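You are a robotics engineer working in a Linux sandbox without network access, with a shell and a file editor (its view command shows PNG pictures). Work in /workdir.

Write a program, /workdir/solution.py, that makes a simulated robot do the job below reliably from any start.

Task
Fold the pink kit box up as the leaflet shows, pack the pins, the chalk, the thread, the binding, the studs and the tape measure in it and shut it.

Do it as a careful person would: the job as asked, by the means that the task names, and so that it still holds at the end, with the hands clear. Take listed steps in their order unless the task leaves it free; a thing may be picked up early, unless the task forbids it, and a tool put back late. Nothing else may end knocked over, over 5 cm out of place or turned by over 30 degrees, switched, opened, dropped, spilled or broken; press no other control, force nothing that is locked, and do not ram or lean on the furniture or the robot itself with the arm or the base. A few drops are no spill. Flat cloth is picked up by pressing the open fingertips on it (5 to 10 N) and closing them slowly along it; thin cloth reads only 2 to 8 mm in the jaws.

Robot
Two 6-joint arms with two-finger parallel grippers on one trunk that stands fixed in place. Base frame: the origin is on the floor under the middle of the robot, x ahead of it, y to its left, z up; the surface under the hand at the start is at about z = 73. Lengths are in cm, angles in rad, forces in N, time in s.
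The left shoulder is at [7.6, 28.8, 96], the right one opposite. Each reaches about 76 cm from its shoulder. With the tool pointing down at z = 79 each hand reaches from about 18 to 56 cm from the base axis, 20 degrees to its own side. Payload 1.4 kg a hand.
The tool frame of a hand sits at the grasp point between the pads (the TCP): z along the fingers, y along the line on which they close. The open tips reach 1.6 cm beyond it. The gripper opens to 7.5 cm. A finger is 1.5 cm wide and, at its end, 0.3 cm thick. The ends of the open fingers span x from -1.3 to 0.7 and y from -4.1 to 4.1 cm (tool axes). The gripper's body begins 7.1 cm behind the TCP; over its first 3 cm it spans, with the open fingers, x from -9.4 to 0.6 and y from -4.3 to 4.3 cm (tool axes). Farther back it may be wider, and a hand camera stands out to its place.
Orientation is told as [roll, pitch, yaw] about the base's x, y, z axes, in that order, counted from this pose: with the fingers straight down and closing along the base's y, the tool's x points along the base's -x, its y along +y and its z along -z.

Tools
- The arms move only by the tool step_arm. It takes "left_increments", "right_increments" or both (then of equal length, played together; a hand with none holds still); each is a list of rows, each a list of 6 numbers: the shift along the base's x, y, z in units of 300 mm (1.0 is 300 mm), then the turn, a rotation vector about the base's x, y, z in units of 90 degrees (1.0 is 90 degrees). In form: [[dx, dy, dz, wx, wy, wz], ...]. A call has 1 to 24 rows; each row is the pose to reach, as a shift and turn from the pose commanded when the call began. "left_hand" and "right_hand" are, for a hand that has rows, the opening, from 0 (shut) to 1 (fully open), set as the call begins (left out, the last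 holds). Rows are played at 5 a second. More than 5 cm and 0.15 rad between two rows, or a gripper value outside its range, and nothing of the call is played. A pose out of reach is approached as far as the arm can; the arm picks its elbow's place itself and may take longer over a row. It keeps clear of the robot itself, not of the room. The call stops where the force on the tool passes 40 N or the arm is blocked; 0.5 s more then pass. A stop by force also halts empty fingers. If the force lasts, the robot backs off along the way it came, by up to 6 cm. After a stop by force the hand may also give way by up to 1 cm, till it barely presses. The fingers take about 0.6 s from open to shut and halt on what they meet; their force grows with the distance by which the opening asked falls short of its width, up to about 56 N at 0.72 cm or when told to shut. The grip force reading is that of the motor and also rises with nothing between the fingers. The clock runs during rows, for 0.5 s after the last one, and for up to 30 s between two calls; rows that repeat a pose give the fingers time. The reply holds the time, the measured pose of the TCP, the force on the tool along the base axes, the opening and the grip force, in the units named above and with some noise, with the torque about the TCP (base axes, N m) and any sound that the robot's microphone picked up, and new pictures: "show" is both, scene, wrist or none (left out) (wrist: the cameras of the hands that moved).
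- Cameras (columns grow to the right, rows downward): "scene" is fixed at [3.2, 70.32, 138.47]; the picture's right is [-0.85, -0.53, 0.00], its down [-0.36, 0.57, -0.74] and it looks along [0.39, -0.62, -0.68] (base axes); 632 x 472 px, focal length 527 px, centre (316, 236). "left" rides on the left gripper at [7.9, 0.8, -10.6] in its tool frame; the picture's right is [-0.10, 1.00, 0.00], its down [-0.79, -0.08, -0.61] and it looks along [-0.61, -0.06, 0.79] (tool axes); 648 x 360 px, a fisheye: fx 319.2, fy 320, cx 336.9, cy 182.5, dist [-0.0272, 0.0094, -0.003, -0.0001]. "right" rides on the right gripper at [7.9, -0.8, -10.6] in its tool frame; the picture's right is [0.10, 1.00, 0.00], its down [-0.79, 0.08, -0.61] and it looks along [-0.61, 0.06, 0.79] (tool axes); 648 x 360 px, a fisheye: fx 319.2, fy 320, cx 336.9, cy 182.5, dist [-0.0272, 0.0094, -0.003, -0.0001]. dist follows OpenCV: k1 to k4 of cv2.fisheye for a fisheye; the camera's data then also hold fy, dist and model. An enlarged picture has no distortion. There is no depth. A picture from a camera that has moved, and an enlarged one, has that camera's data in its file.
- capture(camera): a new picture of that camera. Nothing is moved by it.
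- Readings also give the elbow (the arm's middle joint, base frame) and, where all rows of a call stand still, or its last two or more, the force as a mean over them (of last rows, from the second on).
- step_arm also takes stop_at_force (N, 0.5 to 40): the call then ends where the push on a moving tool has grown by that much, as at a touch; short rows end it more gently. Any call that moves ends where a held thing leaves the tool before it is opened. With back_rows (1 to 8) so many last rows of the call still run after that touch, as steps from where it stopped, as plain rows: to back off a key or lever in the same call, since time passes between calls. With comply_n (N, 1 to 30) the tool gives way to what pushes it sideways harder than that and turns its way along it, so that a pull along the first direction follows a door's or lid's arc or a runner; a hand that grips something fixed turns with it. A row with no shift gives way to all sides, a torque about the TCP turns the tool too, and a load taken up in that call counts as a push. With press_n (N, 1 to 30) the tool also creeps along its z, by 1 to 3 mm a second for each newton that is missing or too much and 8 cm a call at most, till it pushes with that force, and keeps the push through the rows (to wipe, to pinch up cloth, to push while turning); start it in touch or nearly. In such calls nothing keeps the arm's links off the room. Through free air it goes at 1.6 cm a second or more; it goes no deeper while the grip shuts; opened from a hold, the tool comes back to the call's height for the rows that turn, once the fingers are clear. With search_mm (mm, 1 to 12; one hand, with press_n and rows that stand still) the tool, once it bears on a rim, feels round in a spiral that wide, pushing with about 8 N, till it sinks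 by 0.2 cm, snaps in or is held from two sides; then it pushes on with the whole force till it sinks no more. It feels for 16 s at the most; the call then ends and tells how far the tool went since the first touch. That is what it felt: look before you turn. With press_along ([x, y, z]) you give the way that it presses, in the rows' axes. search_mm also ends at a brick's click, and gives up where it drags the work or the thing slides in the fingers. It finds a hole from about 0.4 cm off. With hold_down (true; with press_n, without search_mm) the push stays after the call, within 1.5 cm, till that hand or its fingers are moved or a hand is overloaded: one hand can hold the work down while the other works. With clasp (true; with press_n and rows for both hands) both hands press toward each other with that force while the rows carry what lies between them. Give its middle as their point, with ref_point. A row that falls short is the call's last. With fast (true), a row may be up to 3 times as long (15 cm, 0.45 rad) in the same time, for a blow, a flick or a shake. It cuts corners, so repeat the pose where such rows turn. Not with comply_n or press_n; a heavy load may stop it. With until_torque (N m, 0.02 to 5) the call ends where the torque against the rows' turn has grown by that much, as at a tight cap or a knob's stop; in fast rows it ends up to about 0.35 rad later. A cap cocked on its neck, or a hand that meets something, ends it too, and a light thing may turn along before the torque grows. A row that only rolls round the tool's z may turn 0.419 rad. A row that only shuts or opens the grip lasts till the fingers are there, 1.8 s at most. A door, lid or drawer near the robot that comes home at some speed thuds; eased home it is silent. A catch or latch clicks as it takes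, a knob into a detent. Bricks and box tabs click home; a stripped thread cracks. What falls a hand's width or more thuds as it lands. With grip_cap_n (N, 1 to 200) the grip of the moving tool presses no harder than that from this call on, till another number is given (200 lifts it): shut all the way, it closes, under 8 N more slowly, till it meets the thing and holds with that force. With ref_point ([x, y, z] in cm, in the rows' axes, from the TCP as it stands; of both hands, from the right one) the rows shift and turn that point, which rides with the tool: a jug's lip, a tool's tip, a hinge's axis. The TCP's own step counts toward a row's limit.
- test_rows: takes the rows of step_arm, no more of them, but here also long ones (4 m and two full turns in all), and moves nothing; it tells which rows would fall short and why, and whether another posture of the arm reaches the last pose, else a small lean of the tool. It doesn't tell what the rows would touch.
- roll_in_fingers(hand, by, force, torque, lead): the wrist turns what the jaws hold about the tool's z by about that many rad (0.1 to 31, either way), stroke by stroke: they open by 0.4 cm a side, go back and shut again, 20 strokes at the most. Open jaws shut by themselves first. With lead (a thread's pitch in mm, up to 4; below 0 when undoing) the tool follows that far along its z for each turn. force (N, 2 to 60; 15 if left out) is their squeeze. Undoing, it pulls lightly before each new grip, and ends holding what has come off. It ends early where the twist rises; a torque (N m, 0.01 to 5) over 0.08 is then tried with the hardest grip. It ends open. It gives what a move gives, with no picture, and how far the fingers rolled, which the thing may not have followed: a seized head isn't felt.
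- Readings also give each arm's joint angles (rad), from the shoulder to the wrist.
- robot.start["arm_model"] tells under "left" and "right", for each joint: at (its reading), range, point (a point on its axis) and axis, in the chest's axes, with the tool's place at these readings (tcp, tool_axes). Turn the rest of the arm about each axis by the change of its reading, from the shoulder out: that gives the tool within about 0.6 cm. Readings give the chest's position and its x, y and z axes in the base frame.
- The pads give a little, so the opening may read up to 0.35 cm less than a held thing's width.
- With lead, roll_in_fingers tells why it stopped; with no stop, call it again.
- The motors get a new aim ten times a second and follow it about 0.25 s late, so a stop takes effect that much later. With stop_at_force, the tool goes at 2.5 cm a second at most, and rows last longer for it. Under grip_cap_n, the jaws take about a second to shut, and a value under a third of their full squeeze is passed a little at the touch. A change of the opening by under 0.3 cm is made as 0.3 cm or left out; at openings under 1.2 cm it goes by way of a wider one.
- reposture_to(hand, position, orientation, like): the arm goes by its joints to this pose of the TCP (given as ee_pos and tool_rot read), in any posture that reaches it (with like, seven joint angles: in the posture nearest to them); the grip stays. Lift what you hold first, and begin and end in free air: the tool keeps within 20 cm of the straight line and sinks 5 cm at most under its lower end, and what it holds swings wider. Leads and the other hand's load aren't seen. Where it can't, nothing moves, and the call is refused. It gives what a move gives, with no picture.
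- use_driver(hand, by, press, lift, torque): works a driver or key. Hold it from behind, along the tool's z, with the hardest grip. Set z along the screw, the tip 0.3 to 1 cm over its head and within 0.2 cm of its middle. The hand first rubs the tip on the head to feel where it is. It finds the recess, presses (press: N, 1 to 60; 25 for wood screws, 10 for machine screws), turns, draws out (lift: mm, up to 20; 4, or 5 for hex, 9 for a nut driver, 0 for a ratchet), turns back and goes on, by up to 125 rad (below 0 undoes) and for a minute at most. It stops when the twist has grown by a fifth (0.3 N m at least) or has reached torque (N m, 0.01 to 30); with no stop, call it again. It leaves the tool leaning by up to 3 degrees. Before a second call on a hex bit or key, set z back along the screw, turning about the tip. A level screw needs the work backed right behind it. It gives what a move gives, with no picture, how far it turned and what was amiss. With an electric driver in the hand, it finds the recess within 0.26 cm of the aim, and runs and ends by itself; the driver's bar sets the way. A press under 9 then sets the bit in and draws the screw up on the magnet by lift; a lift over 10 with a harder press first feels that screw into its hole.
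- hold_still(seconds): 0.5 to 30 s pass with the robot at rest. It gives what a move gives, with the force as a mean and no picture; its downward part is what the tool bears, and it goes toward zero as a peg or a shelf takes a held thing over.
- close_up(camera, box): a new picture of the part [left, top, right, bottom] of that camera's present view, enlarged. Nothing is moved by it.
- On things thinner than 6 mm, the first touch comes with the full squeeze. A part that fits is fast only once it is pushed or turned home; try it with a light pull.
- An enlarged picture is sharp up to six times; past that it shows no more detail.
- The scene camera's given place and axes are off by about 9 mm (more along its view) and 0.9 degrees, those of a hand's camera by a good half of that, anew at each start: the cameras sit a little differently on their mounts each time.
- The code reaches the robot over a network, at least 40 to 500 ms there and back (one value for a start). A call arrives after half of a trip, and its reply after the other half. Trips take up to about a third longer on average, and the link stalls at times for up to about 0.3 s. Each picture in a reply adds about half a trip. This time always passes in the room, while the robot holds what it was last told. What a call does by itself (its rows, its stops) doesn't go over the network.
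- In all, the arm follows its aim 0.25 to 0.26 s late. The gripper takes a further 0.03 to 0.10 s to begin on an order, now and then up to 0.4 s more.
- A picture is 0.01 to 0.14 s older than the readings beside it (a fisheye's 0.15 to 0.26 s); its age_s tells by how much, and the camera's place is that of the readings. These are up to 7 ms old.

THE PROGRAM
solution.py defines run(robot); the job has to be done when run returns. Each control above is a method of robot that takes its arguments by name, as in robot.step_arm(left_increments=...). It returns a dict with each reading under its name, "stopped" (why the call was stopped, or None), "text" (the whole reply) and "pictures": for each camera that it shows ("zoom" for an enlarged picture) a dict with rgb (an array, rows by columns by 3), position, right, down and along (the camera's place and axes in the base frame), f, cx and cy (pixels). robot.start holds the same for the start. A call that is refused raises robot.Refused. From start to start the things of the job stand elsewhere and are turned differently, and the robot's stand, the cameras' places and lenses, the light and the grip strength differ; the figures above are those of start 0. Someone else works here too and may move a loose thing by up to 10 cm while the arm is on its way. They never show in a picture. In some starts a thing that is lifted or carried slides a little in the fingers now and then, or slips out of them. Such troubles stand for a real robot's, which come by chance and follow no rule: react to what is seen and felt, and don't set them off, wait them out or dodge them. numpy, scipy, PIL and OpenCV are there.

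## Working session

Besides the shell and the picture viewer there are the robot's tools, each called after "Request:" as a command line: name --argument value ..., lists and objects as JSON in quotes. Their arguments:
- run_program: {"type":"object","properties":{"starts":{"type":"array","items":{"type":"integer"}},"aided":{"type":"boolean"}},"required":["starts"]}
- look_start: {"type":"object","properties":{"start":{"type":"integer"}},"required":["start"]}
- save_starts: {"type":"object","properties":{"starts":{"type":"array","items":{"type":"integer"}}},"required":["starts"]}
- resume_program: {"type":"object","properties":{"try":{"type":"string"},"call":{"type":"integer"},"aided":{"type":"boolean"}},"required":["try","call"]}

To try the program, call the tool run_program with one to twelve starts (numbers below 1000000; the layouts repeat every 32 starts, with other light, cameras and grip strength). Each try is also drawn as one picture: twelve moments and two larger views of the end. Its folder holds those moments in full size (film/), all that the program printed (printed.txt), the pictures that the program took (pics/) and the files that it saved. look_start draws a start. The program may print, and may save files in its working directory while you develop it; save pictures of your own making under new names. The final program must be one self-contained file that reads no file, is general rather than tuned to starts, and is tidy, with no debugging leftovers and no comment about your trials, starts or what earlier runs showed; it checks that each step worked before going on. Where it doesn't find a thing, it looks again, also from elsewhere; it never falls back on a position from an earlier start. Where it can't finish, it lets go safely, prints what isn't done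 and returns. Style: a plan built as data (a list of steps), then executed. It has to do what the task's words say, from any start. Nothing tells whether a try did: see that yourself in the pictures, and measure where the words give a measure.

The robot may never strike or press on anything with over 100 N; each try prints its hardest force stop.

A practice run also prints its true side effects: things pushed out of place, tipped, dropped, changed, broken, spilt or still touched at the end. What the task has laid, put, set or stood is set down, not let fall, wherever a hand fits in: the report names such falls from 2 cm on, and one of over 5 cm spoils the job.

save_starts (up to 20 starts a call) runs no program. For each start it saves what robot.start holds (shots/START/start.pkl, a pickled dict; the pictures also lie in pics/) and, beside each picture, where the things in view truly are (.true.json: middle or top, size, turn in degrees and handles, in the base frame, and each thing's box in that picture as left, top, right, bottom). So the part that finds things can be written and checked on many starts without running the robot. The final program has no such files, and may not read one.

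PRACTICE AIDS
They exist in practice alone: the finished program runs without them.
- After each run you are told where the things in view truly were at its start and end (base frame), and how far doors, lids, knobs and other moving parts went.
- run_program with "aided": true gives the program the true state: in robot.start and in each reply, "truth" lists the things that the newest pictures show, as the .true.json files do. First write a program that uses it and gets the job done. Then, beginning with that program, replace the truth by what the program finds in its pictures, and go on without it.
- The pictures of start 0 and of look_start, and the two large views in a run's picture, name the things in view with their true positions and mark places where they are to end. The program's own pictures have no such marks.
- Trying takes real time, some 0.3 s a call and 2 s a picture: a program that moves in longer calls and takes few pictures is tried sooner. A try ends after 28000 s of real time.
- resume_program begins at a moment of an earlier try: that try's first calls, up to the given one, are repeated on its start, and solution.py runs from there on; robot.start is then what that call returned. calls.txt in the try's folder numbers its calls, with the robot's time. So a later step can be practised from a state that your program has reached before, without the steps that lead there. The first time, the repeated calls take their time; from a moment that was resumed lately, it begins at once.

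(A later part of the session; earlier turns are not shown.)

Request:
run_program --starts '[67,71,72,42,43,44,45,46]' --aided true

```text
start 67: the program ran to its end; ended at 1985 s after 802 calls; force stops 0; side effects: none; picture: runs/084_start67/film.png
truly, at the start (base frame, cm): pink kit box middle [35.7, 22.5, 73.1], turned -50.0 degrees; pins middle [30.2, -7.4, 74.8], turned 30.0 degrees; pink kit box inside top [35.9, 22.6, 73.3], turned -50.0 degrees; chalk middle [42.8, -11.2, 74.7], turned 20.0 degrees; thread middle [38.2, -23.5, 74.8], turned 34.0 degrees; binding middle [46.8, -19.2, 74.8], turned 23.0 degrees; studs middle [38.8, -3.1, 74.8], turned 26.0 degrees; tape measure middle [34.4, -15.3, 74.8], turned 26.0 degrees; pink kit box front wall middle [27.6, 15.7, 73.1], turned to -0.0 degrees (shut 90.0, open 0.0); pink kit box right side middle [44.1, 12.5, 73.1], turned to 0.0 degrees (shut 90.0, open 0.0); pink kit box wall top middle [25.5, 14.0, 73.1], turned to -0.0 degrees (shut 90.0, open 0.0); pink kit box right front ear middle [35.8, 5.6, 73.1], turned to -0.0 degrees (shut 90.0, open 0.0); pink kit box inner wall middle [23.4, 12.3, 73.1], turned to -0.0 degrees (shut 90.0, open 0.0); pink kit box back wall middle [43.9, 29.3, 73.1], turned to -0.0 degrees (shut 90.0, open 0.0); pink kit box right back ear middle [52.2, 19.2, 73.1], turned to 0.0 degrees (shut 90.0, open 0.0); pink kit box left side middle [27.4, 32.6, 73.1], turned to 0.0 degrees (shut 90.0, open 0.0)
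truly, at the end (base frame, cm): pink kit box middle [32.1, 14.9, 73.1], turned 10.0 degrees; pins middle [26.5, 11.0, 74.2], turned 100.0 degrees; pink kit box inside top [32.1, 15.1, 73.3], turned 10.0 degrees; chalk middle [37.0, 19.9, 74.1], turned 100.0 degrees; thread middle [38.5, 13.3, 74.2], turned 100.0 degrees; binding middle [25.2, 17.9, 74.2], turned 100.0 degrees; studs middle [32.7, 11.9, 74.2], turned -116.0 degrees; tape measure middle [31.3, 18.2, 74.2], turned -115.0 degrees; pink kit box lid flap middle [27.8, 38.4, 85.5], turned to 58.0 degrees (shut 90.0, open 0.0); pink kit box right lid wing middle [38.9, 34.0, 79.9], turned to 92.9 degrees (shut 90.0, open 0.0); pink kit box lid middle [28.8, 33.2, 78.4], turned to 42.5 degrees (shut 90.0, open 0.0); pink kit box right back ear middle [38.5, 23.9, 75.5], turned to 92.5 degrees (shut 90.0, open 0.0); pink kit box left lid wing middle [19.0, 30.4, 79.9], turned to 93.0 degrees (shut 90.0, open 0.0); pink kit box right side middle [42.6, 16.8, 75.6], turned to 90.2 degrees (shut 90.0, open 0.0); pink kit box back wall middle [30.2, 25.3, 73.2], turned to 0.2 degrees (shut 90.0, open 0.0); pink kit box left back ear middle [22.8, 21.3, 75.6], turned to 88.0 degrees (shut 90.0, open 0.0)
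truly, parts that move: pink kit box front wall turns from 90 (shut) to 0 (open) degrees: -0 at the start, -0.2 to 90.7 on the way, 89.5 at the end; pink kit box right side turns from 90 (shut) to 0 (open) degrees: 0 at the start, 0 to 144.4 on the way, 90.2 at the end; pink kit box wall top turns from 90 (shut) to 0 (open) degrees: -0 at the start, -0.8 to 81 on the way, 78.5 at the end; pink kit box right front ear turns from 90 (shut) to 0 (open) degrees: -0 at the start, -19.2 to 154.8 on the way, 89.6 at the end; pink kit box inner wall turns from 90 (shut) to 0 (open) degrees: -0 at the start, -0 to 125.8 on the way, 100.4 at the end; pink kit box back wall turns from 90 (shut) to 0 (open) degrees: -0 at the start, -2.1 to 0.4 on the way, 0.2 at the end; pink kit box right back ear turns from 90 (shut) to 0 (open) degrees: 0 at the start, -19.5 to 154.5 on the way, 92.5 at the end; pink kit box left side turns from 90 (shut) to 0 (open) degrees: 0 at the start, 0 to 143.1 on the way, 88.6 at the end
While folding the right wing: the flap is not between the jaws
While folding the right wing: the flap is not between the jaws
While packing the chalk: the chalk lay elsewhere
Not done: raising the back wall, shutting the lid
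cpu 184

start 71: the program ran to its end; ended at 1528 s after 663 calls; force stops 0; side effects: none; picture: runs/084_start71/film.png
truly, at the start (base frame, cm): pink kit box middle [29.8, 8.7, 73.1], turned -71.0 degrees; pins middle [30.0, -22.8, 74.8], turned 62.0 degrees; pink kit box inside top [29.9, 8.8, 73.3], turned -71.0 degrees; chalk middle [42.7, -19.3, 74.7], turned 52.0 degrees; thread middle [45.4, -32.2, 74.8], turned 66.0 degrees; binding middle [50.4, -24.0, 74.8], turned 55.0 degrees; studs middle [35.0, -14.6, 74.8], turned 58.0 degrees; tape measure middle [37.8, -27.3, 74.8], turned 58.0 degrees; pink kit box front wall middle [19.8, 5.3, 73.1], turned to -0.0 degrees (shut 90.0, open 0.0); pink kit box right side middle [34.0, -3.6, 73.1], turned to 0.0 degrees (shut 90.0, open 0.0); pink kit box right front ear middle [23.9, -7.1, 73.1], turned to -0.0 degrees (shut 90.0, open 0.0); pink kit box wall top middle [17.2, 4.4, 73.1], turned to -0.0 degrees (shut 90.0, open 0.0); pink kit box inner wall middle [14.7, 3.5, 73.1], turned to -0.0 degrees (shut 90.0, open 0.0); pink kit box back wall middle [39.8, 12.2, 73.1], turned to -0.0 degrees (shut 90.0, open 0.0); pink kit box right back ear middle [44.0, -0.2, 73.1], turned to 0.0 degrees (shut 90.0, open 0.0); pink kit box left side middle [25.5, 21.1, 73.1], turned to 0.0 degrees (shut 90.0, open 0.0)
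truly, at the end (base frame, cm): pink kit box middle [29.7, 9.8, 73.1], turned 0.0 degrees; pink kit box inside top [29.7, 10.0, 73.3], turned 0.0 degrees; small work board middle [40.2, -23.4, 73.4], turned 58.0 degrees; pink kit box back wall middle [29.7, 18.1, 75.6], turned to 87.5 degrees (shut 90.0, open 0.0); pink kit box lid middle [29.7, 10.6, 77.8], turned to 93.8 degrees (shut 90.0, open 0.0); pink kit box right lid wing middle [39.8, 10.3, 75.9], turned to 92.1 degrees (shut 90.0, open 0.0); pink kit box right side middle [40.4, 9.9, 75.6], turned to 90.1 degrees (shut 90.0, open 0.0); pink kit box left back ear middle [21.7, 17.6, 75.6], turned to 89.5 degrees (shut 90.0, open 0.0); pink kit box wall top middle [29.8, 2.0, 78.0], turned to 78.5 degrees (shut 90.0, open 0.0); pink kit box left lid wing middle [19.6, 10.2, 75.9], turned to 91.9 degrees (shut 90.0, open 0.0); pink kit box inner wall middle [29.8, 2.4, 75.7], turned to 100.5 degrees (shut 90.0, open 0.0); pink kit box left side middle [19.0, 9.8, 75.6], turned to 89.4 degrees (shut 90.0, open 0.0); pink kit box front wall middle [29.8, 1.7, 75.6], turned to 89.5 degrees (shut 90.0, open 0.0)
truly, parts that move: pink kit box front wall turns from 90 (shut) to 0 (open) degrees: -0 at the start, -0.2 to 90.7 on the way, 89.5 at the end; pink kit box right side turns from 90 (shut) to 0 (open) degrees: 0 at the start, 0 to 145.3 on the way, 90.1 at the end; pink kit box right front ear turns from 90 (shut) to 0 (open) degrees: -0 at the start, -21.4 to 154 on the way, 89.6 at the end; pink kit box wall top turns from 90 (shut) to 0 (open) degrees: -0 at the start, -0.7 to 81 on the way, 78.5 at the end; pink kit box inner wall turns from 90 (shut) to 0 (open) degrees: -0 at the start, -0.1 to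 125.6 on the way, 100.5 at the end; pink kit box back wall turns from 90 (shut) to 0 (open) degrees: -0 at the start, -1.7 to 90.5 on the way, 87.5 at the end; pink kit box right back ear turns from 90 (shut) to 0 (open) degrees: 0 at the start, -21.7 to 147.3 on the way, 89.4 at the end; pink kit box left side turns from 90 (shut) to 0 (open) degrees: 0 at the start, -0.2 to 144.2 on the way, 89.4 at the end
The box is folded, packed and shut.
cpu 134

start 72: the program ran to its end; ended at 1689 s after 688 calls; force stops 0; side effects: none; picture: runs/084_start72/film.png
truly, at the start (base frame, cm): pink kit box middle [36.0, 25.1, 73.1], turned 16.0 degrees; pins middle [38.5, -30.0, 74.8], turned 114.0 degrees; pink kit box inside top [36.0, 25.3, 73.3], turned 16.0 degrees; chalk middle [43.7, -18.0, 74.7], turned 104.0 degrees; thread middle [55.4, -24.0, 74.8], turned 118.0 degrees; binding middle [52.2, -15.0, 74.8], turned 107.0 degrees; studs middle [35.3, -21.0, 74.8], turned 110.0 degrees; tape measure middle [46.9, -26.8, 74.8], turned 110.0 degrees; pink kit box left front ear middle [26.5, 11.1, 73.1], turned to -0.0 degrees (shut 90.0, open 0.0); pink kit box wall top middle [39.8, 12.4, 73.1], turned to -0.0 degrees (shut 90.0, open 0.0); pink kit box inner wall middle [40.5, 9.8, 73.1], turned to -0.0 degrees (shut 90.0, open 0.0); pink kit box left side middle [23.5, 21.4, 73.1], turned to 0.0 degrees (shut 90.0, open 0.0); pink kit box front wall middle [39.0, 15.0, 73.1], turned to -0.0 degrees (shut 90.0, open 0.0); small work board middle [45.3, -22.5, 73.4], turned 110.0 degrees; pink kit box left back ear middle [20.5, 31.5, 73.1], turned to 0.0 degrees (shut 90.0, open 0.0); pink kit box right front ear middle [51.6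, 18.5, 73.1], turned to -0.0 degrees (shut 90.0, open 0.0)
truly, at the end (base frame, cm): pink kit box back wall middle [29.3, 19.9, 75.6], turned to 87.5 degrees (shut 90.0, open 0.0); small work board middle [45.3, -22.5, 73.4], turned 110.0 degrees; pink kit box lid middle [29.7, 12.3, 77.8], turned to 93.8 degrees (shut 90.0, open 0.0); pink kit box right side middle [40.4, 12.3, 75.6], turned to 89.7 degrees (shut 90.0, open 0.0); pink kit box left back ear middle [21.3, 19.0, 75.6], turned to 89.4 degrees (shut 90.0, open 0.0); pink kit box wall top middle [30.3, 3.8, 78.0], turned to 77.5 degrees (shut 90.0, open 0.0); pink kit box left lid wing middle [19.6, 11.4, 75.9], turned to 92.1 degrees (shut 90.0, open 0.0); pink kit box inner wall middle [30.2, 4.2, 75.7], turned to 101.4 degrees (shut 90.0, open 0.0); pink kit box left side middle [19.1, 11.0, 75.6], turned to 89.7 degrees (shut 90.0, open 0.0); pink kit box front wall middle [30.3, 3.5, 75.6], turned to 89.6 degrees (shut 90.0, open 0.0)
truly, parts that move: pink kit box left front ear turns from 90 (shut) to 0 (open) degrees: -0 at the start, -16.4 to 147.6 on the way, 89.6 at the end; pink kit box wall top turns from 90 (shut) to 0 (open) degrees: -0 at the start, -0 to 80.3 on the way, 77.5 at the end; pink kit box inner wall turns from 90 (shut) to 0 (open) degrees: -0 at the start, -0.2 to 126 on the way, 101.4 at the end; pink kit box left side turns from 90 (shut) to 0 (open) degrees: 0 at the start, 0 to 143.4 on the way, 89.7 at the end; pink kit box front wall turns from 90 (shut) to 0 (open) degrees: -0 at the start, -0.3 to 90.6 on the way, 89.6 at the end; pink kit box left back ear turns from 90 (shut) to 0 (open) degrees: 0 at the start, -16.8 to 147.3 on the way, 89.4 at the end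; pink kit box right front ear turns from 90 (shut) to 0 (open) degrees: -0 at the start, -19.4 to 154.9 on the way, 89.6 at the end; pink kit box back wall turns from 90 (shut) to 0 (open) degrees: -0 at the start, -0.9 to 90.5 on the way, 87.5 at the end
While raising the back wall: there is no place at which it can be done
The box is folded, packed and shut.
cpu 177

start 42: the program ran to its end; ended at 2371 s after 770 calls; force stops 0; side effects: none; picture: runs/084_start42/film.png
truly, at the start (base frame, cm): pink kit box middle [41.5, 18.7, 73.1], turned -75.0 degrees; pins middle [55.8, -4.3, 74.8], turned -76.0 degrees; pink kit box inside top [41.7, 18.7, 73.3], turned -75.0 degrees; chalk middle [48.5, -15.2, 74.7], turned -86.0 degrees; thread middle [38.0, -7.2, 74.8], turned -72.0 degrees; binding middle [39.6, -16.7, 74.8], turned -83.0 degrees; studs middle [57.4, -13.7, 74.8], turned -80.0 degrees; tape measure middle [46.9, -5.9, 74.8], turned -80.0 degrees; pink kit box wall top middle [28.6, 15.2, 73.1], turned to -0.0 degrees (shut 90.0, open 0.0); pink kit box front wall middle [31.3, 15.9, 73.1], turned to -0.0 degrees (shut 90.0, open 0.0); pink kit box inner wall middle [26.1, 14.5, 73.1], turned to -0.0 degrees (shut 90.0, open 0.0); pink kit box right front ear middle [34.5, 3.3, 73.1], turned to -0.0 degrees (shut 90.0, open 0.0); pink kit box left front ear middle [27.7, 28.5, 73.1], turned to -0.0 degrees (shut 90.0, open 0.0); pink kit box right side middle [44.9, 6.1, 73.1], turned to 0.0 degrees (shut 90.0, open 0.0); pink kit box left side middle [38.1, 31.3, 73.1], turned to 0.0 degrees (shut 90.0, open 0.0); small work board middle [47.7, -10.5, 73.4], turned -80.0 degrees
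truly, at the end (base frame, cm): pink kit box middle [34.5, 8.7, 73.1], turned 10.0 degrees; pins middle [29.2, 4.4, 74.2], turned 101.0 degrees; pink kit box inside top [34.5, 8.9, 73.3], turned 10.0 degrees; chalk middle [48.5, -15.2, 74.7], turned -86.0 degrees; thread middle [38.0, -7.2, 74.8], turned -72.0 degrees; binding middle [39.6, -16.7, 74.8], turned -83.0 degrees; studs middle [57.4, -13.7, 74.8], turned -80.0 degrees; tape measure middle [46.9, -5.9, 74.8], turned -80.0 degrees; pink kit box right lid wing middle [40.7, 31.1, 75.0], turned to 93.6 degrees (shut 90.0, open 0.0); pink kit box right back ear middle [40.9, 17.8, 75.5], turned to 89.7 degrees (shut 90.0, open 0.0); pink kit box lid flap middle [29.3, 37.5, 74.8], turned to 58.5 degrees (shut 90.0, open 0.0); pink kit box lid middle [30.8, 29.0, 73.2], turned to -0.0 degrees (shut 90.0, open 0.0); pink kit box back wall middle [32.6, 19.1, 73.1], turned to 0.0 degrees (shut 90.0, open 0.0); pink kit box right side middle [45.0, 10.6, 75.6], turned to 90.4 degrees (shut 90.0, open 0.0); pink kit box left lid wing middle [20.8, 27.5, 75.0], turned to 93.0 degrees (shut 90.0, open 0.0); pink kit box left back ear middle [25.2, 15.2, 75.6], turned to 85.5 degrees (shut 90.0, open 0.0)
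truly, parts that move: pink kit box wall top turns from 90 (shut) to 0 (open) degrees: -0 at the start, -0.8 to 82.6 on the way, 80.3 at the end; pink kit box front wall turns from 90 (shut) to 0 (open) degrees: -0 at the start, -0.2 to 90.6 on the way, 89.5 at the end; pink kit box inner wall turns from 90 (shut) to 0 (open) degrees: -0 at the start, -0.3 to 126.8 on the way, 98.7 at the end; pink kit box right front ear turns from 90 (shut) to 0 (open) degrees: -0 at the start, -18.9 to 154.6 on the way, 89.6 at the end; pink kit box left front ear turns from 90 (shut) to 0 (open) degrees: -0 at the start, -17.6 to 147.2 on the way, 89.6 at the end; pink kit box right side turns from 90 (shut) to 0 (open) degrees: 0 at the start, 0 to 144.3 on the way, 90.4 at the end; pink kit box left side turns from 90 (shut) to 0 (open) degrees: 0 at the start, 0 to 143.8 on the way, 89.2 at the end; pink kit box left back ear turns from 90 (shut) to 0 (open) degrees: 0 at the start, -17.9 to 147.1 on the way, 85.5 at the end
While packing the pins: the pins lay elsewhere
While packing the chalk: the chalk is not to be made out from above
While packing the chalk: the chalk is not to be made out from above
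While packing the chalk: the chalk is not to be made out from above
While packing the chalk: the chalk is not to be made out from above
While packing the chalk: the chalk is not to be made out from above
While packing the chalk: the chalk is not to be made out from above
Not done: packing the chalk, packing the thread, packing the binding, packing the studs, packing the tape measure, raising the back wall, shutting the lid
cpu 150

start 43: the program ran to its end; ended at 1982 s after 755 calls; force stops 1, the hardest at 40 N; side effects: none; picture: runs/084_start43/film.png
truly, at the start (base frame, cm): pink kit box middle [41.1, 19.3, 73.1], turned -90.0 degrees; pins middle [37.9, -5.5, 74.8], turned -9.0 degrees; pink kit box inside top [41.2, 19.3, 73.3], turned -90.0 degrees; chalk middle [45.2, -16.4, 74.7], turned -19.0 degrees; thread middle [33.8, -23.0, 74.8], turned -5.0 degrees; binding middle [43.1, -25.2, 74.8], turned -16.0 degrees; studs middle [47.2, -7.7, 74.8], turned -13.0 degrees; tape measure middle [36.0, -14.3, 74.8], turned -13.0 degrees; pink kit box right front ear middle [30.4, 6.2, 73.1], turned to -0.0 degrees (shut 90.0, open 0.0); pink kit box front wall middle [30.5, 19.2, 73.1], turned to -0.0 degrees (shut 90.0, open 0.0); pink kit box wall top middle [27.8, 19.2, 73.1], turned to -0.0 degrees (shut 90.0, open 0.0); pink kit box inner wall middle [25.1, 19.2, 73.1], turned to -0.0 degrees (shut 90.0, open 0.0); pink kit box right side middle [41.1, 6.2, 73.1], turned to 0.0 degrees (shut 90.0, open 0.0); small work board middle [40.5, -15.3, 73.4], turned -13.0 degrees; pink kit box right back ear middle [51.6, 6.2, 73.1], turned to 0.0 degrees (shut 90.0, open 0.0); pink kit box left front ear middle [30.3, 32.3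, 73.1], turned to -0.0 degrees (shut 90.0, open 0.0)
truly, at the end (base frame, cm): pink kit box middle [35.5, 13.9, 73.1], turned 10.0 degrees; pink kit box inside top [35.5, 14.0, 73.3], turned 10.0 degrees; pink kit box back wall middle [34.1, 22.0, 75.6], turned to 87.5 degrees (shut 90.0, open 0.0); pink kit box lid middle [35.4, 14.6, 77.6], turned to 94.9 degrees (shut 90.0, open 0.0); pink kit box right lid wing middle [45.4, 16.1, 75.8], turned to 92.4 degrees (shut 90.0, open 0.0); pink kit box right side middle [46.0, 15.7, 75.6], turned to 89.6 degrees (shut 90.0, open 0.0); small work board middle [40.5, -15.3, 73.4], turned -13.0 degrees; pink kit box wall top middle [36.9, 6.1, 78.0], turned to 77.8 degrees (shut 90.0, open 0.0); pink kit box left lid wing middle [25.5, 12.6, 75.8], turned to 92.9 degrees (shut 90.0, open 0.0); pink kit box inner wall middle [36.8, 6.5, 75.7], turned to 101.2 degrees (shut 90.0, open 0.0); pink kit box lid flap middle [36.8, 7.0, 75.3], turned to 84.8 degrees (shut 90.0, open 0.0); pink kit box left side middle [25.0, 12.0, 75.6], turned to 89.6 degrees (shut 90.0, open 0.0); pink kit box front wall middle [37.0, 5.8, 75.6], turned to 89.5 degrees (shut 90.0, open 0.0)
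truly, parts that move: pink kit box right front ear turns from 90 (shut) to 0 (open) degrees: -0 at the start, -19.9 to 154.7 on the way, 89.6 at the end; pink kit box front wall turns from 90 (shut) to 0 (open) degrees: -0 at the start, -0.2 to 90.7 on the way, 89.5 at the end; pink kit box wall top turns from 90 (shut) to 0 (open) degrees: -0 at the start, -0.5 to 80.6 on the way, 77.8 at the end; pink kit box inner wall turns from 90 (shut) to 0 (open) degrees: -0 at the start, -0 to 127.2 on the way, 101.2 at the end; pink kit box right side turns from 90 (shut) to 0 (open) degrees: 0 at the start, 0 to 144.7 on the way, 89.6 at the end; pink kit box right back ear turns from 90 (shut) to 0 (open) degrees: 0 at the start, -20.3 to 154.8 on the way, 89.4 at the end; pink kit box left front ear turns from 90 (shut) to 0 (open) degrees: -0 at the start, -13.6 to 147.9 on the way, 89.6 at the end; pink kit box left side turns from 90 (shut) to 0 (open) degrees: 0 at the start, 0 to 142.5 on the way, 89.6 at the end
While lifting the left side: stopped in row 5 (left hand): the force on the tool passed its limit at 40 N (the readings are from after the stop); the commanded pose is now the measured one
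While packing the studs: the studs slipped out
While drawing back: no free way for the left arm
While drawing back: no free way for the left arm
While drawing back: no free way for the left arm
While shutting the lid: the arm fell short
The box is folded, packed and shut.
cpu 147

start 44: the program ran to its end; ended at 51 s after 21 calls; force stops 0; side effects: none; picture: runs/084_start44/film.png
truly, at the start (base frame, cm): pink kit box middle [43.1, 24.2, 73.1], turned 11.0 degrees; pins middle [50.1, -30.8, 74.8], turned 154.0 degrees; pink kit box inside top [43.0, 24.4, 73.3], turned 11.0 degrees; chalk middle [46.2, -18.2, 74.7], turned 144.0 degrees; thread middle [59.1, -15.2, 74.8], turned 158.0 degrees; binding middle [50.7, -10.4, 74.8], turned 147.0 degrees; studs middle [41.8, -26.0, 74.8], turned 150.0 degrees; tape measure middle [54.4, -22.9, 74.8], turned 150.0 degrees; small work board middle [50.4, -20.6, 73.4], turned 150.0 degrees; pink kit box left front ear middle [32.4, 11.1, 73.1], turned to -0.0 degrees (shut 90.0, open 0.0); pink kit box left side middle [30.3, 21.6, 73.1], turned to 0.0 degrees (shut 90.0, open 0.0); pink kit box wall top middle [45.7, 11.2, 73.1], turned to -0.0 degrees (shut 90.0, open 0.0); pink kit box front wall middle [45.2, 13.9, 73.1], turned to -0.0 degrees (shut 90.0, open 0.0); pink kit box inner wall middle [46.2, 8.6, 73.1], turned to -0.0 degrees (shut 90.0, open 0.0); pink kit box left back ear middle [28.2, 31.9, 73.1], turned to 0.0 degrees (shut 90.0, open 0.0); pink kit box back wall middle [41.0, 34.6, 73.1], turned to -0.0 degrees (shut 90.0, open 0.0)
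truly, at the end (base frame, cm): pink kit box middle [43.1, 24.2, 73.1], turned 11.0 degrees; pins middle [50.1, -30.8, 74.8], turned 154.0 degrees; pink kit box inside top [43.0, 24.4, 73.3], turned 11.0 degrees; chalk middle [46.2, -18.2, 74.7], turned 144.0 degrees; thread middle [59.1, -15.2, 74.8], turned 158.0 degrees; binding middle [50.7, -10.4, 74.8], turned 147.0 degrees; studs middle [41.8, -26.0, 74.8], turned 150.0 degrees; tape measure middle [54.4, -22.9, 74.8], turned 150.0 degrees; pink kit box left side middle [30.3, 21.6, 73.1], turned to 0.0 degrees (shut 90.0, open 0.0); pink kit box left back ear middle [28.2, 31.9, 73.1], turned to 0.0 degrees (shut 90.0, open 0.0); pink kit box back wall middle [41.0, 34.6, 73.1], turned to -0.0 degrees (shut 90.0, open 0.0); pink kit box left front ear middle [32.4, 11.1, 73.1], turned to -0.0 degrees (shut 90.0, open 0.0); pink kit box left lid wing middle [27.1, 42.4, 73.1], turned to 0.0 degrees (shut 90.0, open 0.0); pink kit box front wall middle [45.2, 13.9, 73.1], turned to -0.0 degrees (shut 90.0, open 0.0); pink kit box lid middle [38.9, 44.5, 73.1], turned to 0.0 degrees (shut 90.0, open 0.0); pink kit box wall top middle [45.7, 11.2, 73.1], turned to -0.0 degrees (shut 90.0, open 0.0)
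truly, parts that move: pink kit box left front ear turns from 90 (shut) to 0 (open) degrees: -0 at the start, -0 to -0 on the way, -0 at the end; pink kit box left side turns from 90 (shut) to 0 (open) degrees: 0 at the start, 0 to 0 on the way, 0 at the end; pink kit box wall top turns from 90 (shut) to 0 (open) degrees: -0 at the start, -0 to -0 on the way, -0 at the end; pink kit box front wall turns from 90 (shut) to 0 (open) degrees: -0 at the start, -0 to -0 on the way, -0 at the end; pink kit box inner wall turns from 90 (shut) to 0 (open) degrees: -0 at the start, -0 to -0 on the way, -0 at the end; pink kit box left back ear turns from 90 (shut) to 0 (open) degrees: 0 at the start, 0 to 0 on the way, 0 at the end; pink kit box back wall turns from 90 (shut) to 0 (open) degrees: -0 at the start, -0 to -0 on the way, -0 at the end; pink kit box lid turns from 90 (shut) to 0 (open) degrees: 0 at the start, 0 to 0 on the way, 0 at the end
Not done: everything (no free way for the right arm)
cpu 13

start 45: the program ran to its end; ended at 1791 s after 753 calls; force stops 0; side effects: none; picture: runs/084_start45/film.png
truly, at the start (base frame, cm): pink kit box middle [52.6, 20.3, 73.1], turned 25.0 degrees; pins middle [60.5, -21.4, 74.8], turned -114.0 degrees; pink kit box inside top [52.5, 20.4, 73.3], turned 25.0 degrees; chalk middle [48.1, -25.7, 74.7], turned -124.0 degrees; thread middle [44.6, -13.0, 74.8], turned -110.0 degrees; binding middle [40.1, -21.5, 74.8], turned -121.0 degrees; studs middle [56.1, -29.9, 74.8], turned -118.0 degrees; tape measure middle [52.5, -17.4, 74.8], turned -118.0 degrees; pink kit box left side middle [40.8, 14.7, 73.1], turned to 0.0 degrees (shut 90.0, open 0.0); pink kit box left back ear middle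 [36.3, 24.2, 73.1], turned to 0.0 degrees (shut 90.0, open 0.0); pink kit box left front ear middle [45.4, 5.0, 73.1], turned to -0.0 degrees (shut 90.0, open 0.0); small work board middle [50.3, -21.4, 73.4], turned -118.0 degrees; pink kit box left lid wing middle [32.8, 34.1, 73.1], turned to 0.0 degrees (shut 90.0, open 0.0); pink kit box back wall middle [48.1, 29.9, 73.1], turned to -0.0 degrees (shut 90.0, open 0.0); pink kit box front wall middle [57.1, 10.7, 73.1], turned to -0.0 degrees (shut 90.0, open 0.0); pink kit box wall top middle [58.3, 8.2, 73.1], turned to -0.0 degrees (shut 90.0, open 0.0)
truly, at the end (base frame, cm): pink kit box back wall middle [33.9, 21.0, 75.6], turned to 87.5 degrees (shut 90.0, open 0.0); pink kit box lid middle [35.3, 13.5, 77.6], turned to 94.9 degrees (shut 90.0, open 0.0); pink kit box right lid wing middle [45.3, 15.2, 75.8], turned to 92.4 degrees (shut 90.0, open 0.0); pink kit box right side middle [45.9, 14.8, 75.6], turned to 89.7 degrees (shut 90.0, open 0.0); pink kit box left back ear middle [26.2, 19.1, 75.6], turned to 89.4 degrees (shut 90.0, open 0.0); small work board middle [50.3, -21.4, 73.4], turned -118.0 degrees; pink kit box wall top middle [36.9, 5.1, 78.0], turned to 77.7 degrees (shut 90.0, open 0.0); pink kit box left lid wing middle [25.4, 11.4, 75.8], turned to 92.3 degrees (shut 90.0, open 0.0); pink kit box inner wall middle [36.8, 5.5, 75.7], turned to 101.3 degrees (shut 90.0, open 0.0); pink kit box left side middle [25.0, 10.9, 75.6], turned to 89.6 degrees (shut 90.0, open 0.0); pink kit box front wall middle [36.9, 4.8, 75.6], turned to 89.5 degrees (shut 90.0, open 0.0)
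truly, parts that move: pink kit box left side turns from 90 (shut) to 0 (open) degrees: 0 at the start, 0 to 143.6 on the way, 89.6 at the end; pink kit box left back ear turns from 90 (shut) to 0 (open) degrees: 0 at the start, -17.3 to 147.8 on the way, 89.4 at the end; pink kit box left front ear turns from 90 (shut) to 0 (open) degrees: -0 at the start, -16.9 to 147.4 on the way, 89.6 at the end; pink kit box left lid wing turns from 90 (shut) to 0 (open) degrees: 0 at the start, 0 to 156.1 on the way, 92.3 at the end; pink kit box back wall turns from 90 (shut) to 0 (open) degrees: -0 at the start, -1.1 to 90.5 on the way, 87.5 at the end; pink kit box front wall turns from 90 (shut) to 0 (open) degrees: -0 at the start, -0.2 to 90.7 on the way, 89.5 at the end; pink kit box wall top turns from 90 (shut) to 0 (open) degrees: -0 at the start, -0 to 80.5 on the way, 77.7 at the end; pink kit box lid turns from 90 (shut) to 0 (open) degrees: 0 at the start, -0.4 to 94.9 on the way, 94.9 at the end
While folding the lid flap: the flap is not between the jaws
While drawing back: no free way for the left arm
While drawing back: no free way for the left arm
While drawing back: no free way for the left arm
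While packing the pins: the pins lay elsewhere
The box is folded, packed and shut.
cpu 143

start 46: the program ran to its end; ended at 1809 s after 699 calls; force stops 0; side effects: none; picture: runs/084_start46/film.png
truly, at the start (base frame, cm): pink kit box middle [37.3, 20.4, 73.1], turned -60.0 degrees; pins middle [52.3, -26.3, 74.8], turned -103.0 degrees; pink kit box inside top [37.4, 20.5, 73.3], turned -60.0 degrees; chalk middle [40.9, -32.9, 74.7], turned -113.0 degrees; thread middle [35.1, -21.1, 74.8], turned -99.0 degrees; binding middle [32.3, -30.3, 74.8], turned -110.0 degrees; studs middle [49.5, -35.5, 74.8], turned -107.0 degrees; tape measure middle [43.6, -23.9, 74.8], turned -107.0 degrees; pink kit box right front ear middle [34.4, 3.7, 73.1], turned to -0.0 degrees (shut 90.0, open 0.0); pink kit box inner wall middle [23.4, 12.4, 73.1], turned to -0.0 degrees (shut 90.0, open 0.0); pink kit box wall top middle [25.7, 13.8, 73.1], turned to -0.0 degrees (shut 90.0, open 0.0); pink kit box front wall middle [28.1, 15.1, 73.1], turned to -0.0 degrees (shut 90.0, open 0.0); pink kit box right side middle [43.8, 9.0, 73.1], turned to 0.0 degrees (shut 90.0, open 0.0); small work board middle [42.3, -28.3, 73.4], turned -107.0 degrees; pink kit box left front ear middle [21.5, 26.4, 73.1], turned to -0.0 degrees (shut 90.0, open 0.0); pink kit box right back ear middle [52.9, 14.3, 73.1], turned to 0.0 degrees (shut 90.0, open 0.0)
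truly, at the end (base frame, cm): pink kit box middle [32.1, 11.8, 73.1], turned 6.0 degrees; small work board middle [42.3, -28.3, 73.4], turned -107.0 degrees; pink kit box back wall middle [31.3, 20.1, 75.6], turned to 87.5 degrees (shut 90.0, open 0.0); pink kit box lid middle [32.0, 12.5, 77.6], turned to 94.9 degrees (shut 90.0, open 0.0); pink kit box right lid wing middle [42.1, 13.3, 75.8], turned to 92.2 degrees (shut 90.0, open 0.0); pink kit box right side middle [42.7, 12.9, 75.6], turned to 89.7 degrees (shut 90.0, open 0.0); pink kit box left back ear middle [23.4, 18.8, 75.6], turned to 89.4 degrees (shut 90.0, open 0.0); pink kit box wall top middle [32.9, 4.0, 78.0], turned to 78.3 degrees (shut 90.0, open 0.0); pink kit box left lid wing middle [22.0, 11.3, 75.8], turned to 92.0 degrees (shut 90.0, open 0.0); pink kit box inner wall middle [32.9, 4.4, 75.7], turned to 100.6 degrees (shut 90.0, open 0.0); pink kit box left side middle [21.5, 10.8, 75.6], turned to 89.7 degrees (shut 90.0, open 0.0); pink kit box front wall middle [32.9, 3.7, 75.6], turned to 89.5 degrees (shut 90.0, open 0.0); pink kit box left front ear middle [25.2, 3.3, 75.6], turned to 89.6 degrees (shut 90.0, open 0.0)
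truly, parts that move: pink kit box right front ear turns from 90 (shut) to 0 (open) degrees: -0 at the start, -18.7 to 154.3 on the way, 89.6 at the end; pink kit box inner wall turns from 90 (shut) to 0 (open) degrees: -0 at the start, -0.1 to 127.3 on the way, 100.6 at the end; pink kit box wall top turns from 90 (shut) to 0 (open) degrees: -0 at the start, -0.7 to 81.6 on the way, 78.3 at the end; pink kit box front wall turns from 90 (shut) to 0 (open) degrees: -0 at the start, -0.2 to 90.7 on the way, 89.5 at the end; pink kit box right side turns from 90 (shut) to 0 (open) degrees: 0 at the start, 0 to 144.2 on the way, 89.7 at the end; pink kit box left front ear turns from 90 (shut) to 0 (open) degrees: -0 at the start, -19.6 to 147.6 on the way, 89.6 at the end; pink kit box right back ear turns from 90 (shut) to 0 (open) degrees: 0 at the start, -19 to 145 on the way, 89.4 at the end; pink kit box left back ear turns from 90 (shut) to 0 (open) degrees: 0 at the start, -20 to 144.5 on the way, 89.4 at the end
While packing the thread: the jaws did not close on the thread
While drawing back: no free way for the right arm
While drawing back: no free way for the right arm
While drawing back: no free way for the right arm
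The box is folded, packed and shut.
cpu 145
```

```bash
cd /workdir; cp -r src bak/084; cat det; ./det 084_67 -s | tail -22; ./det 084_67 1480 2000 | cut -c1-200 | tail -70
```

```text
#!/bin/bash
# det RUN_start [from to] | det RUN_start -t (around troubles)
d=$(ls -d /workdir/runs/${1%_*}_start${1#*_}); f() { sed -e 's/  */ /g' -e 's/\[ /[/g' -e 's/; the commanded pose is now the measured one//' -e 's/(the readings are from after the stop)//' -e 's/ l: F\[[^]]*\] w7.[0-9]*/ L/' $d/detail.txt | uniq | cut -c1-${W:-190}; }
if [ "$2" = -t ]; then f | grep -E -B${3:-2} -A${4:-1} "^While|STOP (stopped|None)" | grep -v "held thing"; elif [ "$2" = -s ]; then f | grep -E "==|slide|While" | sed -e 's/(\[.*) //' | awk '{printf "%s; ", $0}' | sed -e 's/== //g' -e 's/ the / /g'; echo; else f | awk -v a=${2:-0} -v b=${3:-1e9} '{if($1+0>0)t=$1+0} t>=a&&t<=b'; fi
116 0 lifting left side 0.9; 142 0 lifting left side 0.9; 166 slide ('left side', 30) [36.5 22.1 -51. ] [34.5 36.1 -57. ]; 197 1 folding left side 2.0; 242 2 lifting right side 1.5; 266 2 lifting right side 1.4; 289 2 lifting right side 1.4; 312 3 folding right side 1.5; 361 slide ('right side', 0) [36.2 34.9 -55.6] [46.2 26.9 -151.6]; 387 4 turning in left front ear (1, 148) 2.0; 452 5 turning in right front ear (-1, 155) 1.1; 515 6 lifting inner wall 2.0; 542 6 lifting inner wall 2.0; 564 slide ('right side', 0) [46.1 27.1 -150.7] [42.1 25.1 -138.7]; 592 7 raising front wall 1.7; 646 8 locking inner wall 1.7; 719 slide ('right side', 0) [42.5 25. -139.6] [42.5 39. -163.6]; 753 9 turning in left back ear (1, 148) 2.0; 819 10 turning in right back ear (-1, 155) 2.0; 877 slide ('left side', -10) [42.5 38.7 -164.1] [60.5 22.7 -290.1]; 916 11 lifting left wing 2.0; 943 11 lifting left wing 2.0; 965 11 lifting left wing 2.0; 986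 slide ('left side', -20) [59.2 23.4 -288.8] [61.2 21.4 -288.8]; 1014 12 folding left wing 2.0; 1064 13 lifting right wing 1.3; 1087 14 folding right wing 2.0; While folding right wing: flap is not between jaws; 1148 14 folding right wing 2.0; While folding right wing: flap is not between jaws; 1211 13 lifting right wing 1.8; 1238 14 folding right wing 2.0; 1288 slide ('left side', -20) [61.9 20.7 -285.6] [35.9 14.7 -351.6]; 1322 15 lifting lid flap 2.0; 1346 15 lifting lid flap 2.0; 1368 16 folding lid flap 2.0; 1414 17 packing pins ('right', (0, 180, 0)) 2.0; 1442 18 packing chalk ('left', (10, 0, 0)) 2.0; While packing chalk: chalk lay elsewhere; 1522 18 packing chalk ('left', (10, 0, -7)) 2.0; 1558 19 packing thread ('right', (-24, 180, 0)) 2.0; 1605 20 packing binding ('right', (-12, 180, 0)) 2.0; 1651 21 packing studs ('left', (0, 240, 0)) 2.0; 1706 22 packing tape measure ('left', (10, 240, 0)) 2.0; 1744 slide ('right side', 0) [36.1 14.4 -350.9] [32.1 14.4 -350.9]; 1774 23 raising back wall 0.4; 1867 23 raising back wall 0.3; 1923 23 raising back wall 0.3; 
1512 see llrr 0.90 !lbe10/24 (36,14,9) e[0.5 -0. -0.8] wt=87/79 lf=54/58?
1522 == 18 packing the chalk ('left', (10, 0, -7)) 2.0
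1536 thing chalk True [0.03] [-0. -0.2 -0.7] 
1550 see l 0.96 (36,14,9) e[0.5 -0. -0.8] wt=88/79 lbe=72/72
1556 see l 0.97 (36,14,9) e[0.4 -0. -0.8] wt=88/79
1556 thing chalk True [0.04] [0.5 -0.1 -1. ] [5.8 4. 449.8]
1558 == 19 packing the thread ('right', (-24, 180, 0)) 2.0
1568 thing thread True [0.04] [-0.6 -0.5 -0.6] 
1583 see r 0.96 (36,14,9) e[0.4 -0.1 -0.6] wt=88/79
1590 see r 0.93 (36,14,9) e[0.4 -0.1 -0.5] wt=87/79
1590 thing thread False [] [0.4 -0.7 -0.6] [6. -3.2 90. ]
1603 thing thread True [0.07, 0.1] [0.4 -0.4 -1.1] [6. -2.9 449.4]
1605 == 20 packing the binding ('right', (-12, 180, 0)) 2.0
1616 thing binding True [0.03] [-0.4 -0.5 -0.8] 
1618 thing binding True [0.03] [-0.4 -0.8 -0.2] 
1630 see r 0.76 (36,14,9) e[0.5 -0.1 -0.9] wt=87/79
1637 see r 0.84 (36,14,9) e[0.5 -0.2 -1.1] wt=87/79
1637 thing binding False [0.91] [0.6 -0.5 -0.9] [-6.2 3.7 90. ]
1649 thing binding True [0.04, 0.17] [0.4 -0.2 -1.4] [-6.4 4. 449.7]
1651 == 21 packing the studs ('left', (0, 240, 0)) 2.0
1655 thing studs False [] [3.9 4.9 -0. ] 
1666 thing studs True [0.53, 0.06] [0.2 -0.1 -0. ] 
1679 thing studs True [0.03] [-0.2 -0.4 -0. ] 
1698 see l 1.00 (36,14,9) e[0.5 -0.1 -1. ] wt=87/79
1704 see l 1.00 (36,14,9) e[0.5 -0.1 -0.9] wt=87/79
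1704 thing studs True [0.03] [0.4 -0.1 0. ] [0. -3.1 346.8]
1706 == 22 packing the tape measure ('left', (10, 240, 0)) 2.0
1716 thing tape measure True [0.09] [-0.4 -0.5 -0. ] 
1736 see l 0.97 (36,14,9) e[0.4 -0. -0.9] wt=87/79
1743 see l 0.96 (36,14,9) e[0.4 -0. -0.9] wt=87/79
1743 thing tape measure True [0.03] [0.5 0.2 0. ] [-0.1 3.7 349.3]
1744 slide ('right side', 0) [36.1 14.4 -350.9] [32.1 14.4 -350.9]
1753 see l 0.98 (36,14,9) e[0.4 -0. -0.9] wt=88/79
1767 see ls 0.98 (33,14,9) e[0.5 -0.1 -0.9] wt=88/79 lf=58/58?
1774 == 23 raising the back wall ([0, 0], 1, 0) 0.4
1783 see r 0.91 (33,15,9) e[0.4 0. -0.9] wt=88/79
1793 see l 0.94 (33,15,9) e[0.5 -0. -0.7] wt=88/79
1826 see ls 0.93 (33,15,9) e[0.4 -0.3 -0.6] wt=88/79 bw=5/0? l=22/29
1861 see rs 0.87 !rbe7/19 (33,15,9) e[0.4 -0.2 -0.7] wt=88/79 bw=11/0? l=24/38
1867 == 23 raising the back wall ([0, 0], 1, 0) 0.3
1877 see r 0.81 (32,15,9) e[0.3 -0.1 -0.6] wt=87/79 lbe=76/88
1917 see rs 0.85 !rbe9/21 (32,15,9) e[0.4 -0.1 -0.7] wt=87/79 bw=15/0? l=21/40 lbe=79/88
1923 == 23 raising the back wall ([0, 0], 1, 0) 0.3
1932 see r 0.86 (32,15,9) e[0.3 -0.1 -0.7] wt=87/79 lbe=80/88
1972 see rs 0.83 !rbe10/21 (33,15,9) e[0.4 -0.1 -0.8] wt=87/78 l=21/42 lf=62/58
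Not done: raising the back wall, shutting the lid
cpu 184
```

View /workdir/runs/084_start67/film.png

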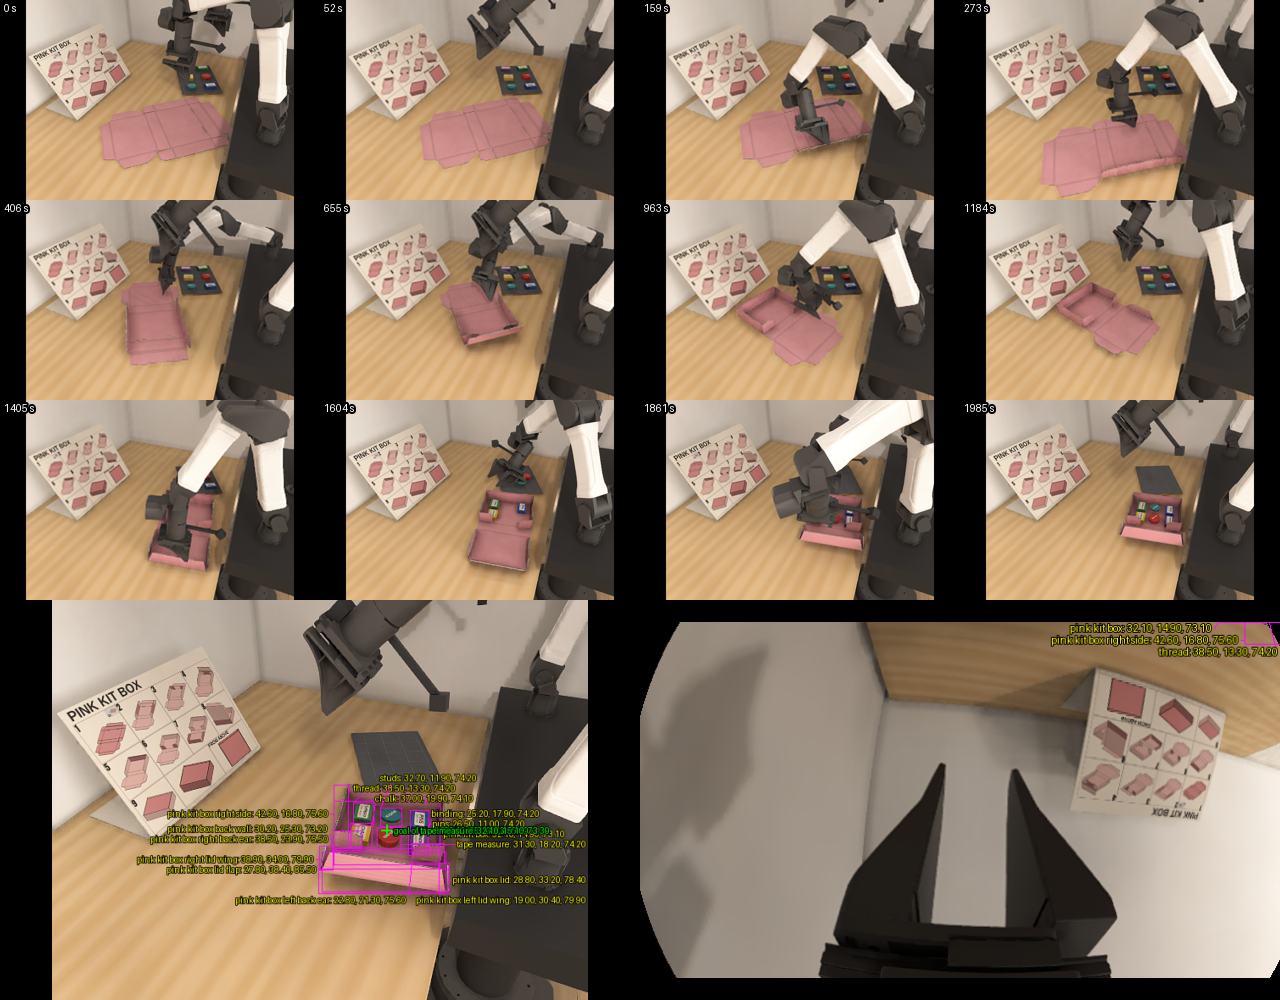

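```bash
cd /workdir; ./det 084_67 | grep -E "lbe|rbe|bw=" | cut -c1-160 | head -40; ./det 084_67 1060 1240 | cut -c1-170
```

```text
24 see r 0.70 !fw0/16 !bw1/17 !rbe15/31 (36,23,-51) e[0.3 0.1 -0.7]
105 see l 0.77 !rbe13/30 (36,22,-51) e[0.7 -0.2 -0.8]
139 see l 0.80 !rbe9/25 (36,22,-51) e[0.7 -0.4 -0.8] ls=7/6
163 see l 0.83 !rbe8/20 (37,22,-51) e[0.4 -0.2 -1. ] ls=21/23
359 see ls 0.95 (36,35,-56) e[0.5 -0.2 -0.6] rs=86/86 rfe=-8/-8 rbe=-8/-8
667 see l 0.87 (43,25,-140) e[0.5 -0.3 -0.5] lbe=-4/-2
762 see r 0.84 !rbe15/31 (42,39,-164) e[0.7 -0.3 -1. ]
814 see lr 0.86 !rs14/33 (43,39,-164) e[0.6 -0.4 -0.9] lbe=86/86
875 see lr 0.91 (43,39,-164) e[0.7 -0.3 -1.1] rbe=90/90
923 see l 0.98 (60,23,71) e[0.8 -0.8 -0.3] lbe=89/71
941 see l 0.97 (59,23,71) e[0.5 -0.6 -1.3] lbe=89/71 lw=7/2
945 see l 0.99 (59,23,71) e[0.3 -0.7 -1.2] lbe=89/71
963 see l 0.96 (59,23,71) e[0.3 -0.6 -1. ] lbe=89/71 lw=10/7
967 see l 0.98 (59,23,71) e[0.3 -0.6 -0.9] lbe=89/71
985 see l 0.97 (59,23,71) e[0.2 -0.6 -0.8] lbe=89/71 lw=28/24
997 see l 0.81 !lbe2/16 (59,23,71) e[0.1 -0.6 -0.8] lbe=88/71
1012 see ls 0.97 (61,22,71) e[0.4 -0.7 -0.9] lbe=87/71
1018 see l 0.81 !wt3/16 (61,21,71) e[0.4 -0.7 -1. ] lbe=87/71 lw=23/24
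1062 see ls 0.97 (62,21,71) e[0.4 -0.7 -0.8] lbe=87/71 lw=94/94
1067 see l 0.99 (61,22,71) e[0.3 -0.6 -0.7] lbe=87/71
1086 see l 1.00 (61,22,71) e[0.3 -0.5 -0.7] lbe=87/71 rw=17/18
1093 see l 0.88 !wt10/28 (61,22,72) e[0.4 -0.6 -0.3] wt=84/79? lbe=87/71
1146 see llrr 0.95 (61,21,73) e[0.2 -0.4 -1. ] lbe=88/71
1156 see l 0.89 !wt12/30 (61,21,73) e[0.3 -0.5 -0.7] lbe=88/71
1210 see llrr 0.97 (61,21,74) e[0.3 -0.5 -1. ] lbe=88/71
1218 see l 0.98 (61,21,74) e[0.3 -0.5 -1. ] lbe=89/71
1236 see l 0.98 (62,21,74) e[0.3 -0.4 -0.8] lbe=89/72 rw=29/28
1243 see l 0.93 (62,21,74) e[0.3 -0.5 -0.6] lbe=90/72
1286 see ls 0.98 (62,21,74) e[0.3 -0.7 -0.6] lbe=91/72 rw=93/93
1300 see l 0.85 !lbe2/13 (62,21,74) e[0.2 -0.8 -0.6] wt=87/79 lbe=87/72
1321 see ls 0.98 (36,15,9) e[0.5 -0.1 -1.2] wt=87/79 lbe=80/72
1327 see l 0.98 (36,15,9) e[0.4 -0.1 -1.2] lbe=81/72
1345 see l 0.88 (36,15,9) e[0.4 -0.3 -0.2] lf=5/3 lbe=81/72
1349 see l 0.98 (36,15,9) e[0.4 -0.2 -0.3] lbe=81/72
1367 see l 0.88 (36,15,9) e[0.2 -0.2 -0.4] lf=25/22 lbe=81/72
1373 see l 0.96 (36,15,9) e[0.4 -0.2 -0.4] lbe=81/72
1412 see ls 0.87 (36,14,9) e[0.5 -0.1 -1. ] lf=59/58 lbe=81/72
1434 see r 0.92 (36,14,9) e[0.4 -0.2 -0.8] wt=88/79 lbe=76/72
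1512 see llrr 0.90 !lbe10/24 (36,14,9) e[0.5 -0. -0.8] wt=87/79 lf=54/58?
1550 see l 0.96 (36,14,9) e[0.5 -0. -0.8] wt=88/79 lbe=72/72
1062 see ls 0.97 (62,21,71) e[0.4 -0.7 -0.8] lbe=87/71 lw=94/94
1064 == 13 lifting the right wing ([10.2, 23.3], 1, 0) 1.3
1067 see l 0.99 (61,22,71) e[0.3 -0.6 -0.7] lbe=87/71
1086 see l 1.00 (61,22,71) e[0.3 -0.5 -0.7] lbe=87/71 rw=17/18
1087 == 14 folding the right wing ([10.2, 22.0], 1, -30) 2.0
1093 see l 0.88 !wt10/28 (61,22,72) e[0.4 -0.6 -0.3] wt=84/79? lbe=87/71
While folding the right wing: the flap is not between the jaws
1146 see llrr 0.95 (61,21,73) e[0.2 -0.4 -1. ] lbe=88/71
1148 == 14 folding the right wing ([10.2, 22.0], 1, -30) 2.0
1156 see l 0.89 !wt12/30 (61,21,73) e[0.3 -0.5 -0.7] lbe=88/71
While folding the right wing: the flap is not between the jaws
1210 see llrr 0.97 (61,21,74) e[0.3 -0.5 -1. ] lbe=88/71
1211 == 13 lifting the right wing ([10.2, 23.3], 1, 0) 1.8
1218 see l 0.98 (61,21,74) e[0.3 -0.5 -1. ] lbe=89/71
1236 see l 0.98 (62,21,74) e[0.3 -0.4 -0.8] lbe=89/72 rw=29/28
1238 == 14 folding the right wing ([10.2, 22.0], 1, -20) 2.0
```

```bash
cd /workdir; ./det 084_67 1405 1515 | cut -c1-170; ls runs/084_start67 | head -60 | tr '\n' ' '
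```

```text
1412 see ls 0.87 (36,14,9) e[0.5 -0.1 -1. ] lf=59/58 lbe=81/72
1414 == 17 packing the pins ('right', (0, 180, 0)) 2.0
1421 thing pins True [0.04] [-0.2 -0.3 0.5] 
1434 see r 0.92 (36,14,9) e[0.4 -0.2 -0.8] wt=88/79 lbe=76/72
1440 see r 0.93 (36,14,9) e[0.5 -0.3 -0.9] wt=88/79
1440 thing pins True [0.37] [0.7 -0. -5.6] [-6. -2.6 445.3]
1442 == 18 packing the chalk ('left', (10, 0, 0)) 2.0
1454 thing chalk True [0.02] [0.2 -0.6 -0.8] 
While packing the chalk: the chalk lay elsewhere
1512 see llrr 0.90 !lbe10/24 (36,14,9) e[0.5 -0. -0.8] wt=87/79 lf=54/58?
calls.txt detail.txt film film.png free.txt looks.pkl pics printed.txt solution.py state_00_0116.3.pkl state_00_0142.4.pkl state_01_0166.0.pkl state_01_0196.9.pkl state_02_0242.3.pkl state_02_0265.9.pkl state_02_0288.8.pkl state_03_0311.5.pkl state_04_0360.8.pkl state_04_0386.6.pkl state_05_0451.9.pkl state_06_0515.2.pkl state_06_0542.1.pkl state_07_0564.5.pkl state_07_0592.5.pkl state_08_0645.7.pkl state_09_0718.7.pkl state_09_0752.7.pkl state_10_0818.6.pkl state_11_0877.1.pkl state_11_0916.4.pkl state_11_0942.7.pkl state_11_0964.6.pkl state_12_0986.5.pkl state_12_1013.6.pkl state_13_1063.5.pkl state_13_1211.3.pkl state_14_1087.3.pkl state_14_1148.4.pkl state_14_1238.1.pkl state_15_1288.4.pkl state_15_1322.5.pkl state_15_1346.3.pkl state_16_1368.2.pkl state_17_1414.4.pkl state_18_1441.6.pkl state_18_1522.5.pkl state_19_1557.9.pkl state_20_1605.1.pkl state_21_1650.9.pkl state_22_1705.6.pkl state_23_1744.5.pkl state_23_1774.4.pkl state_23_1867.3.pkl state_23_1923.0.pkl 
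```

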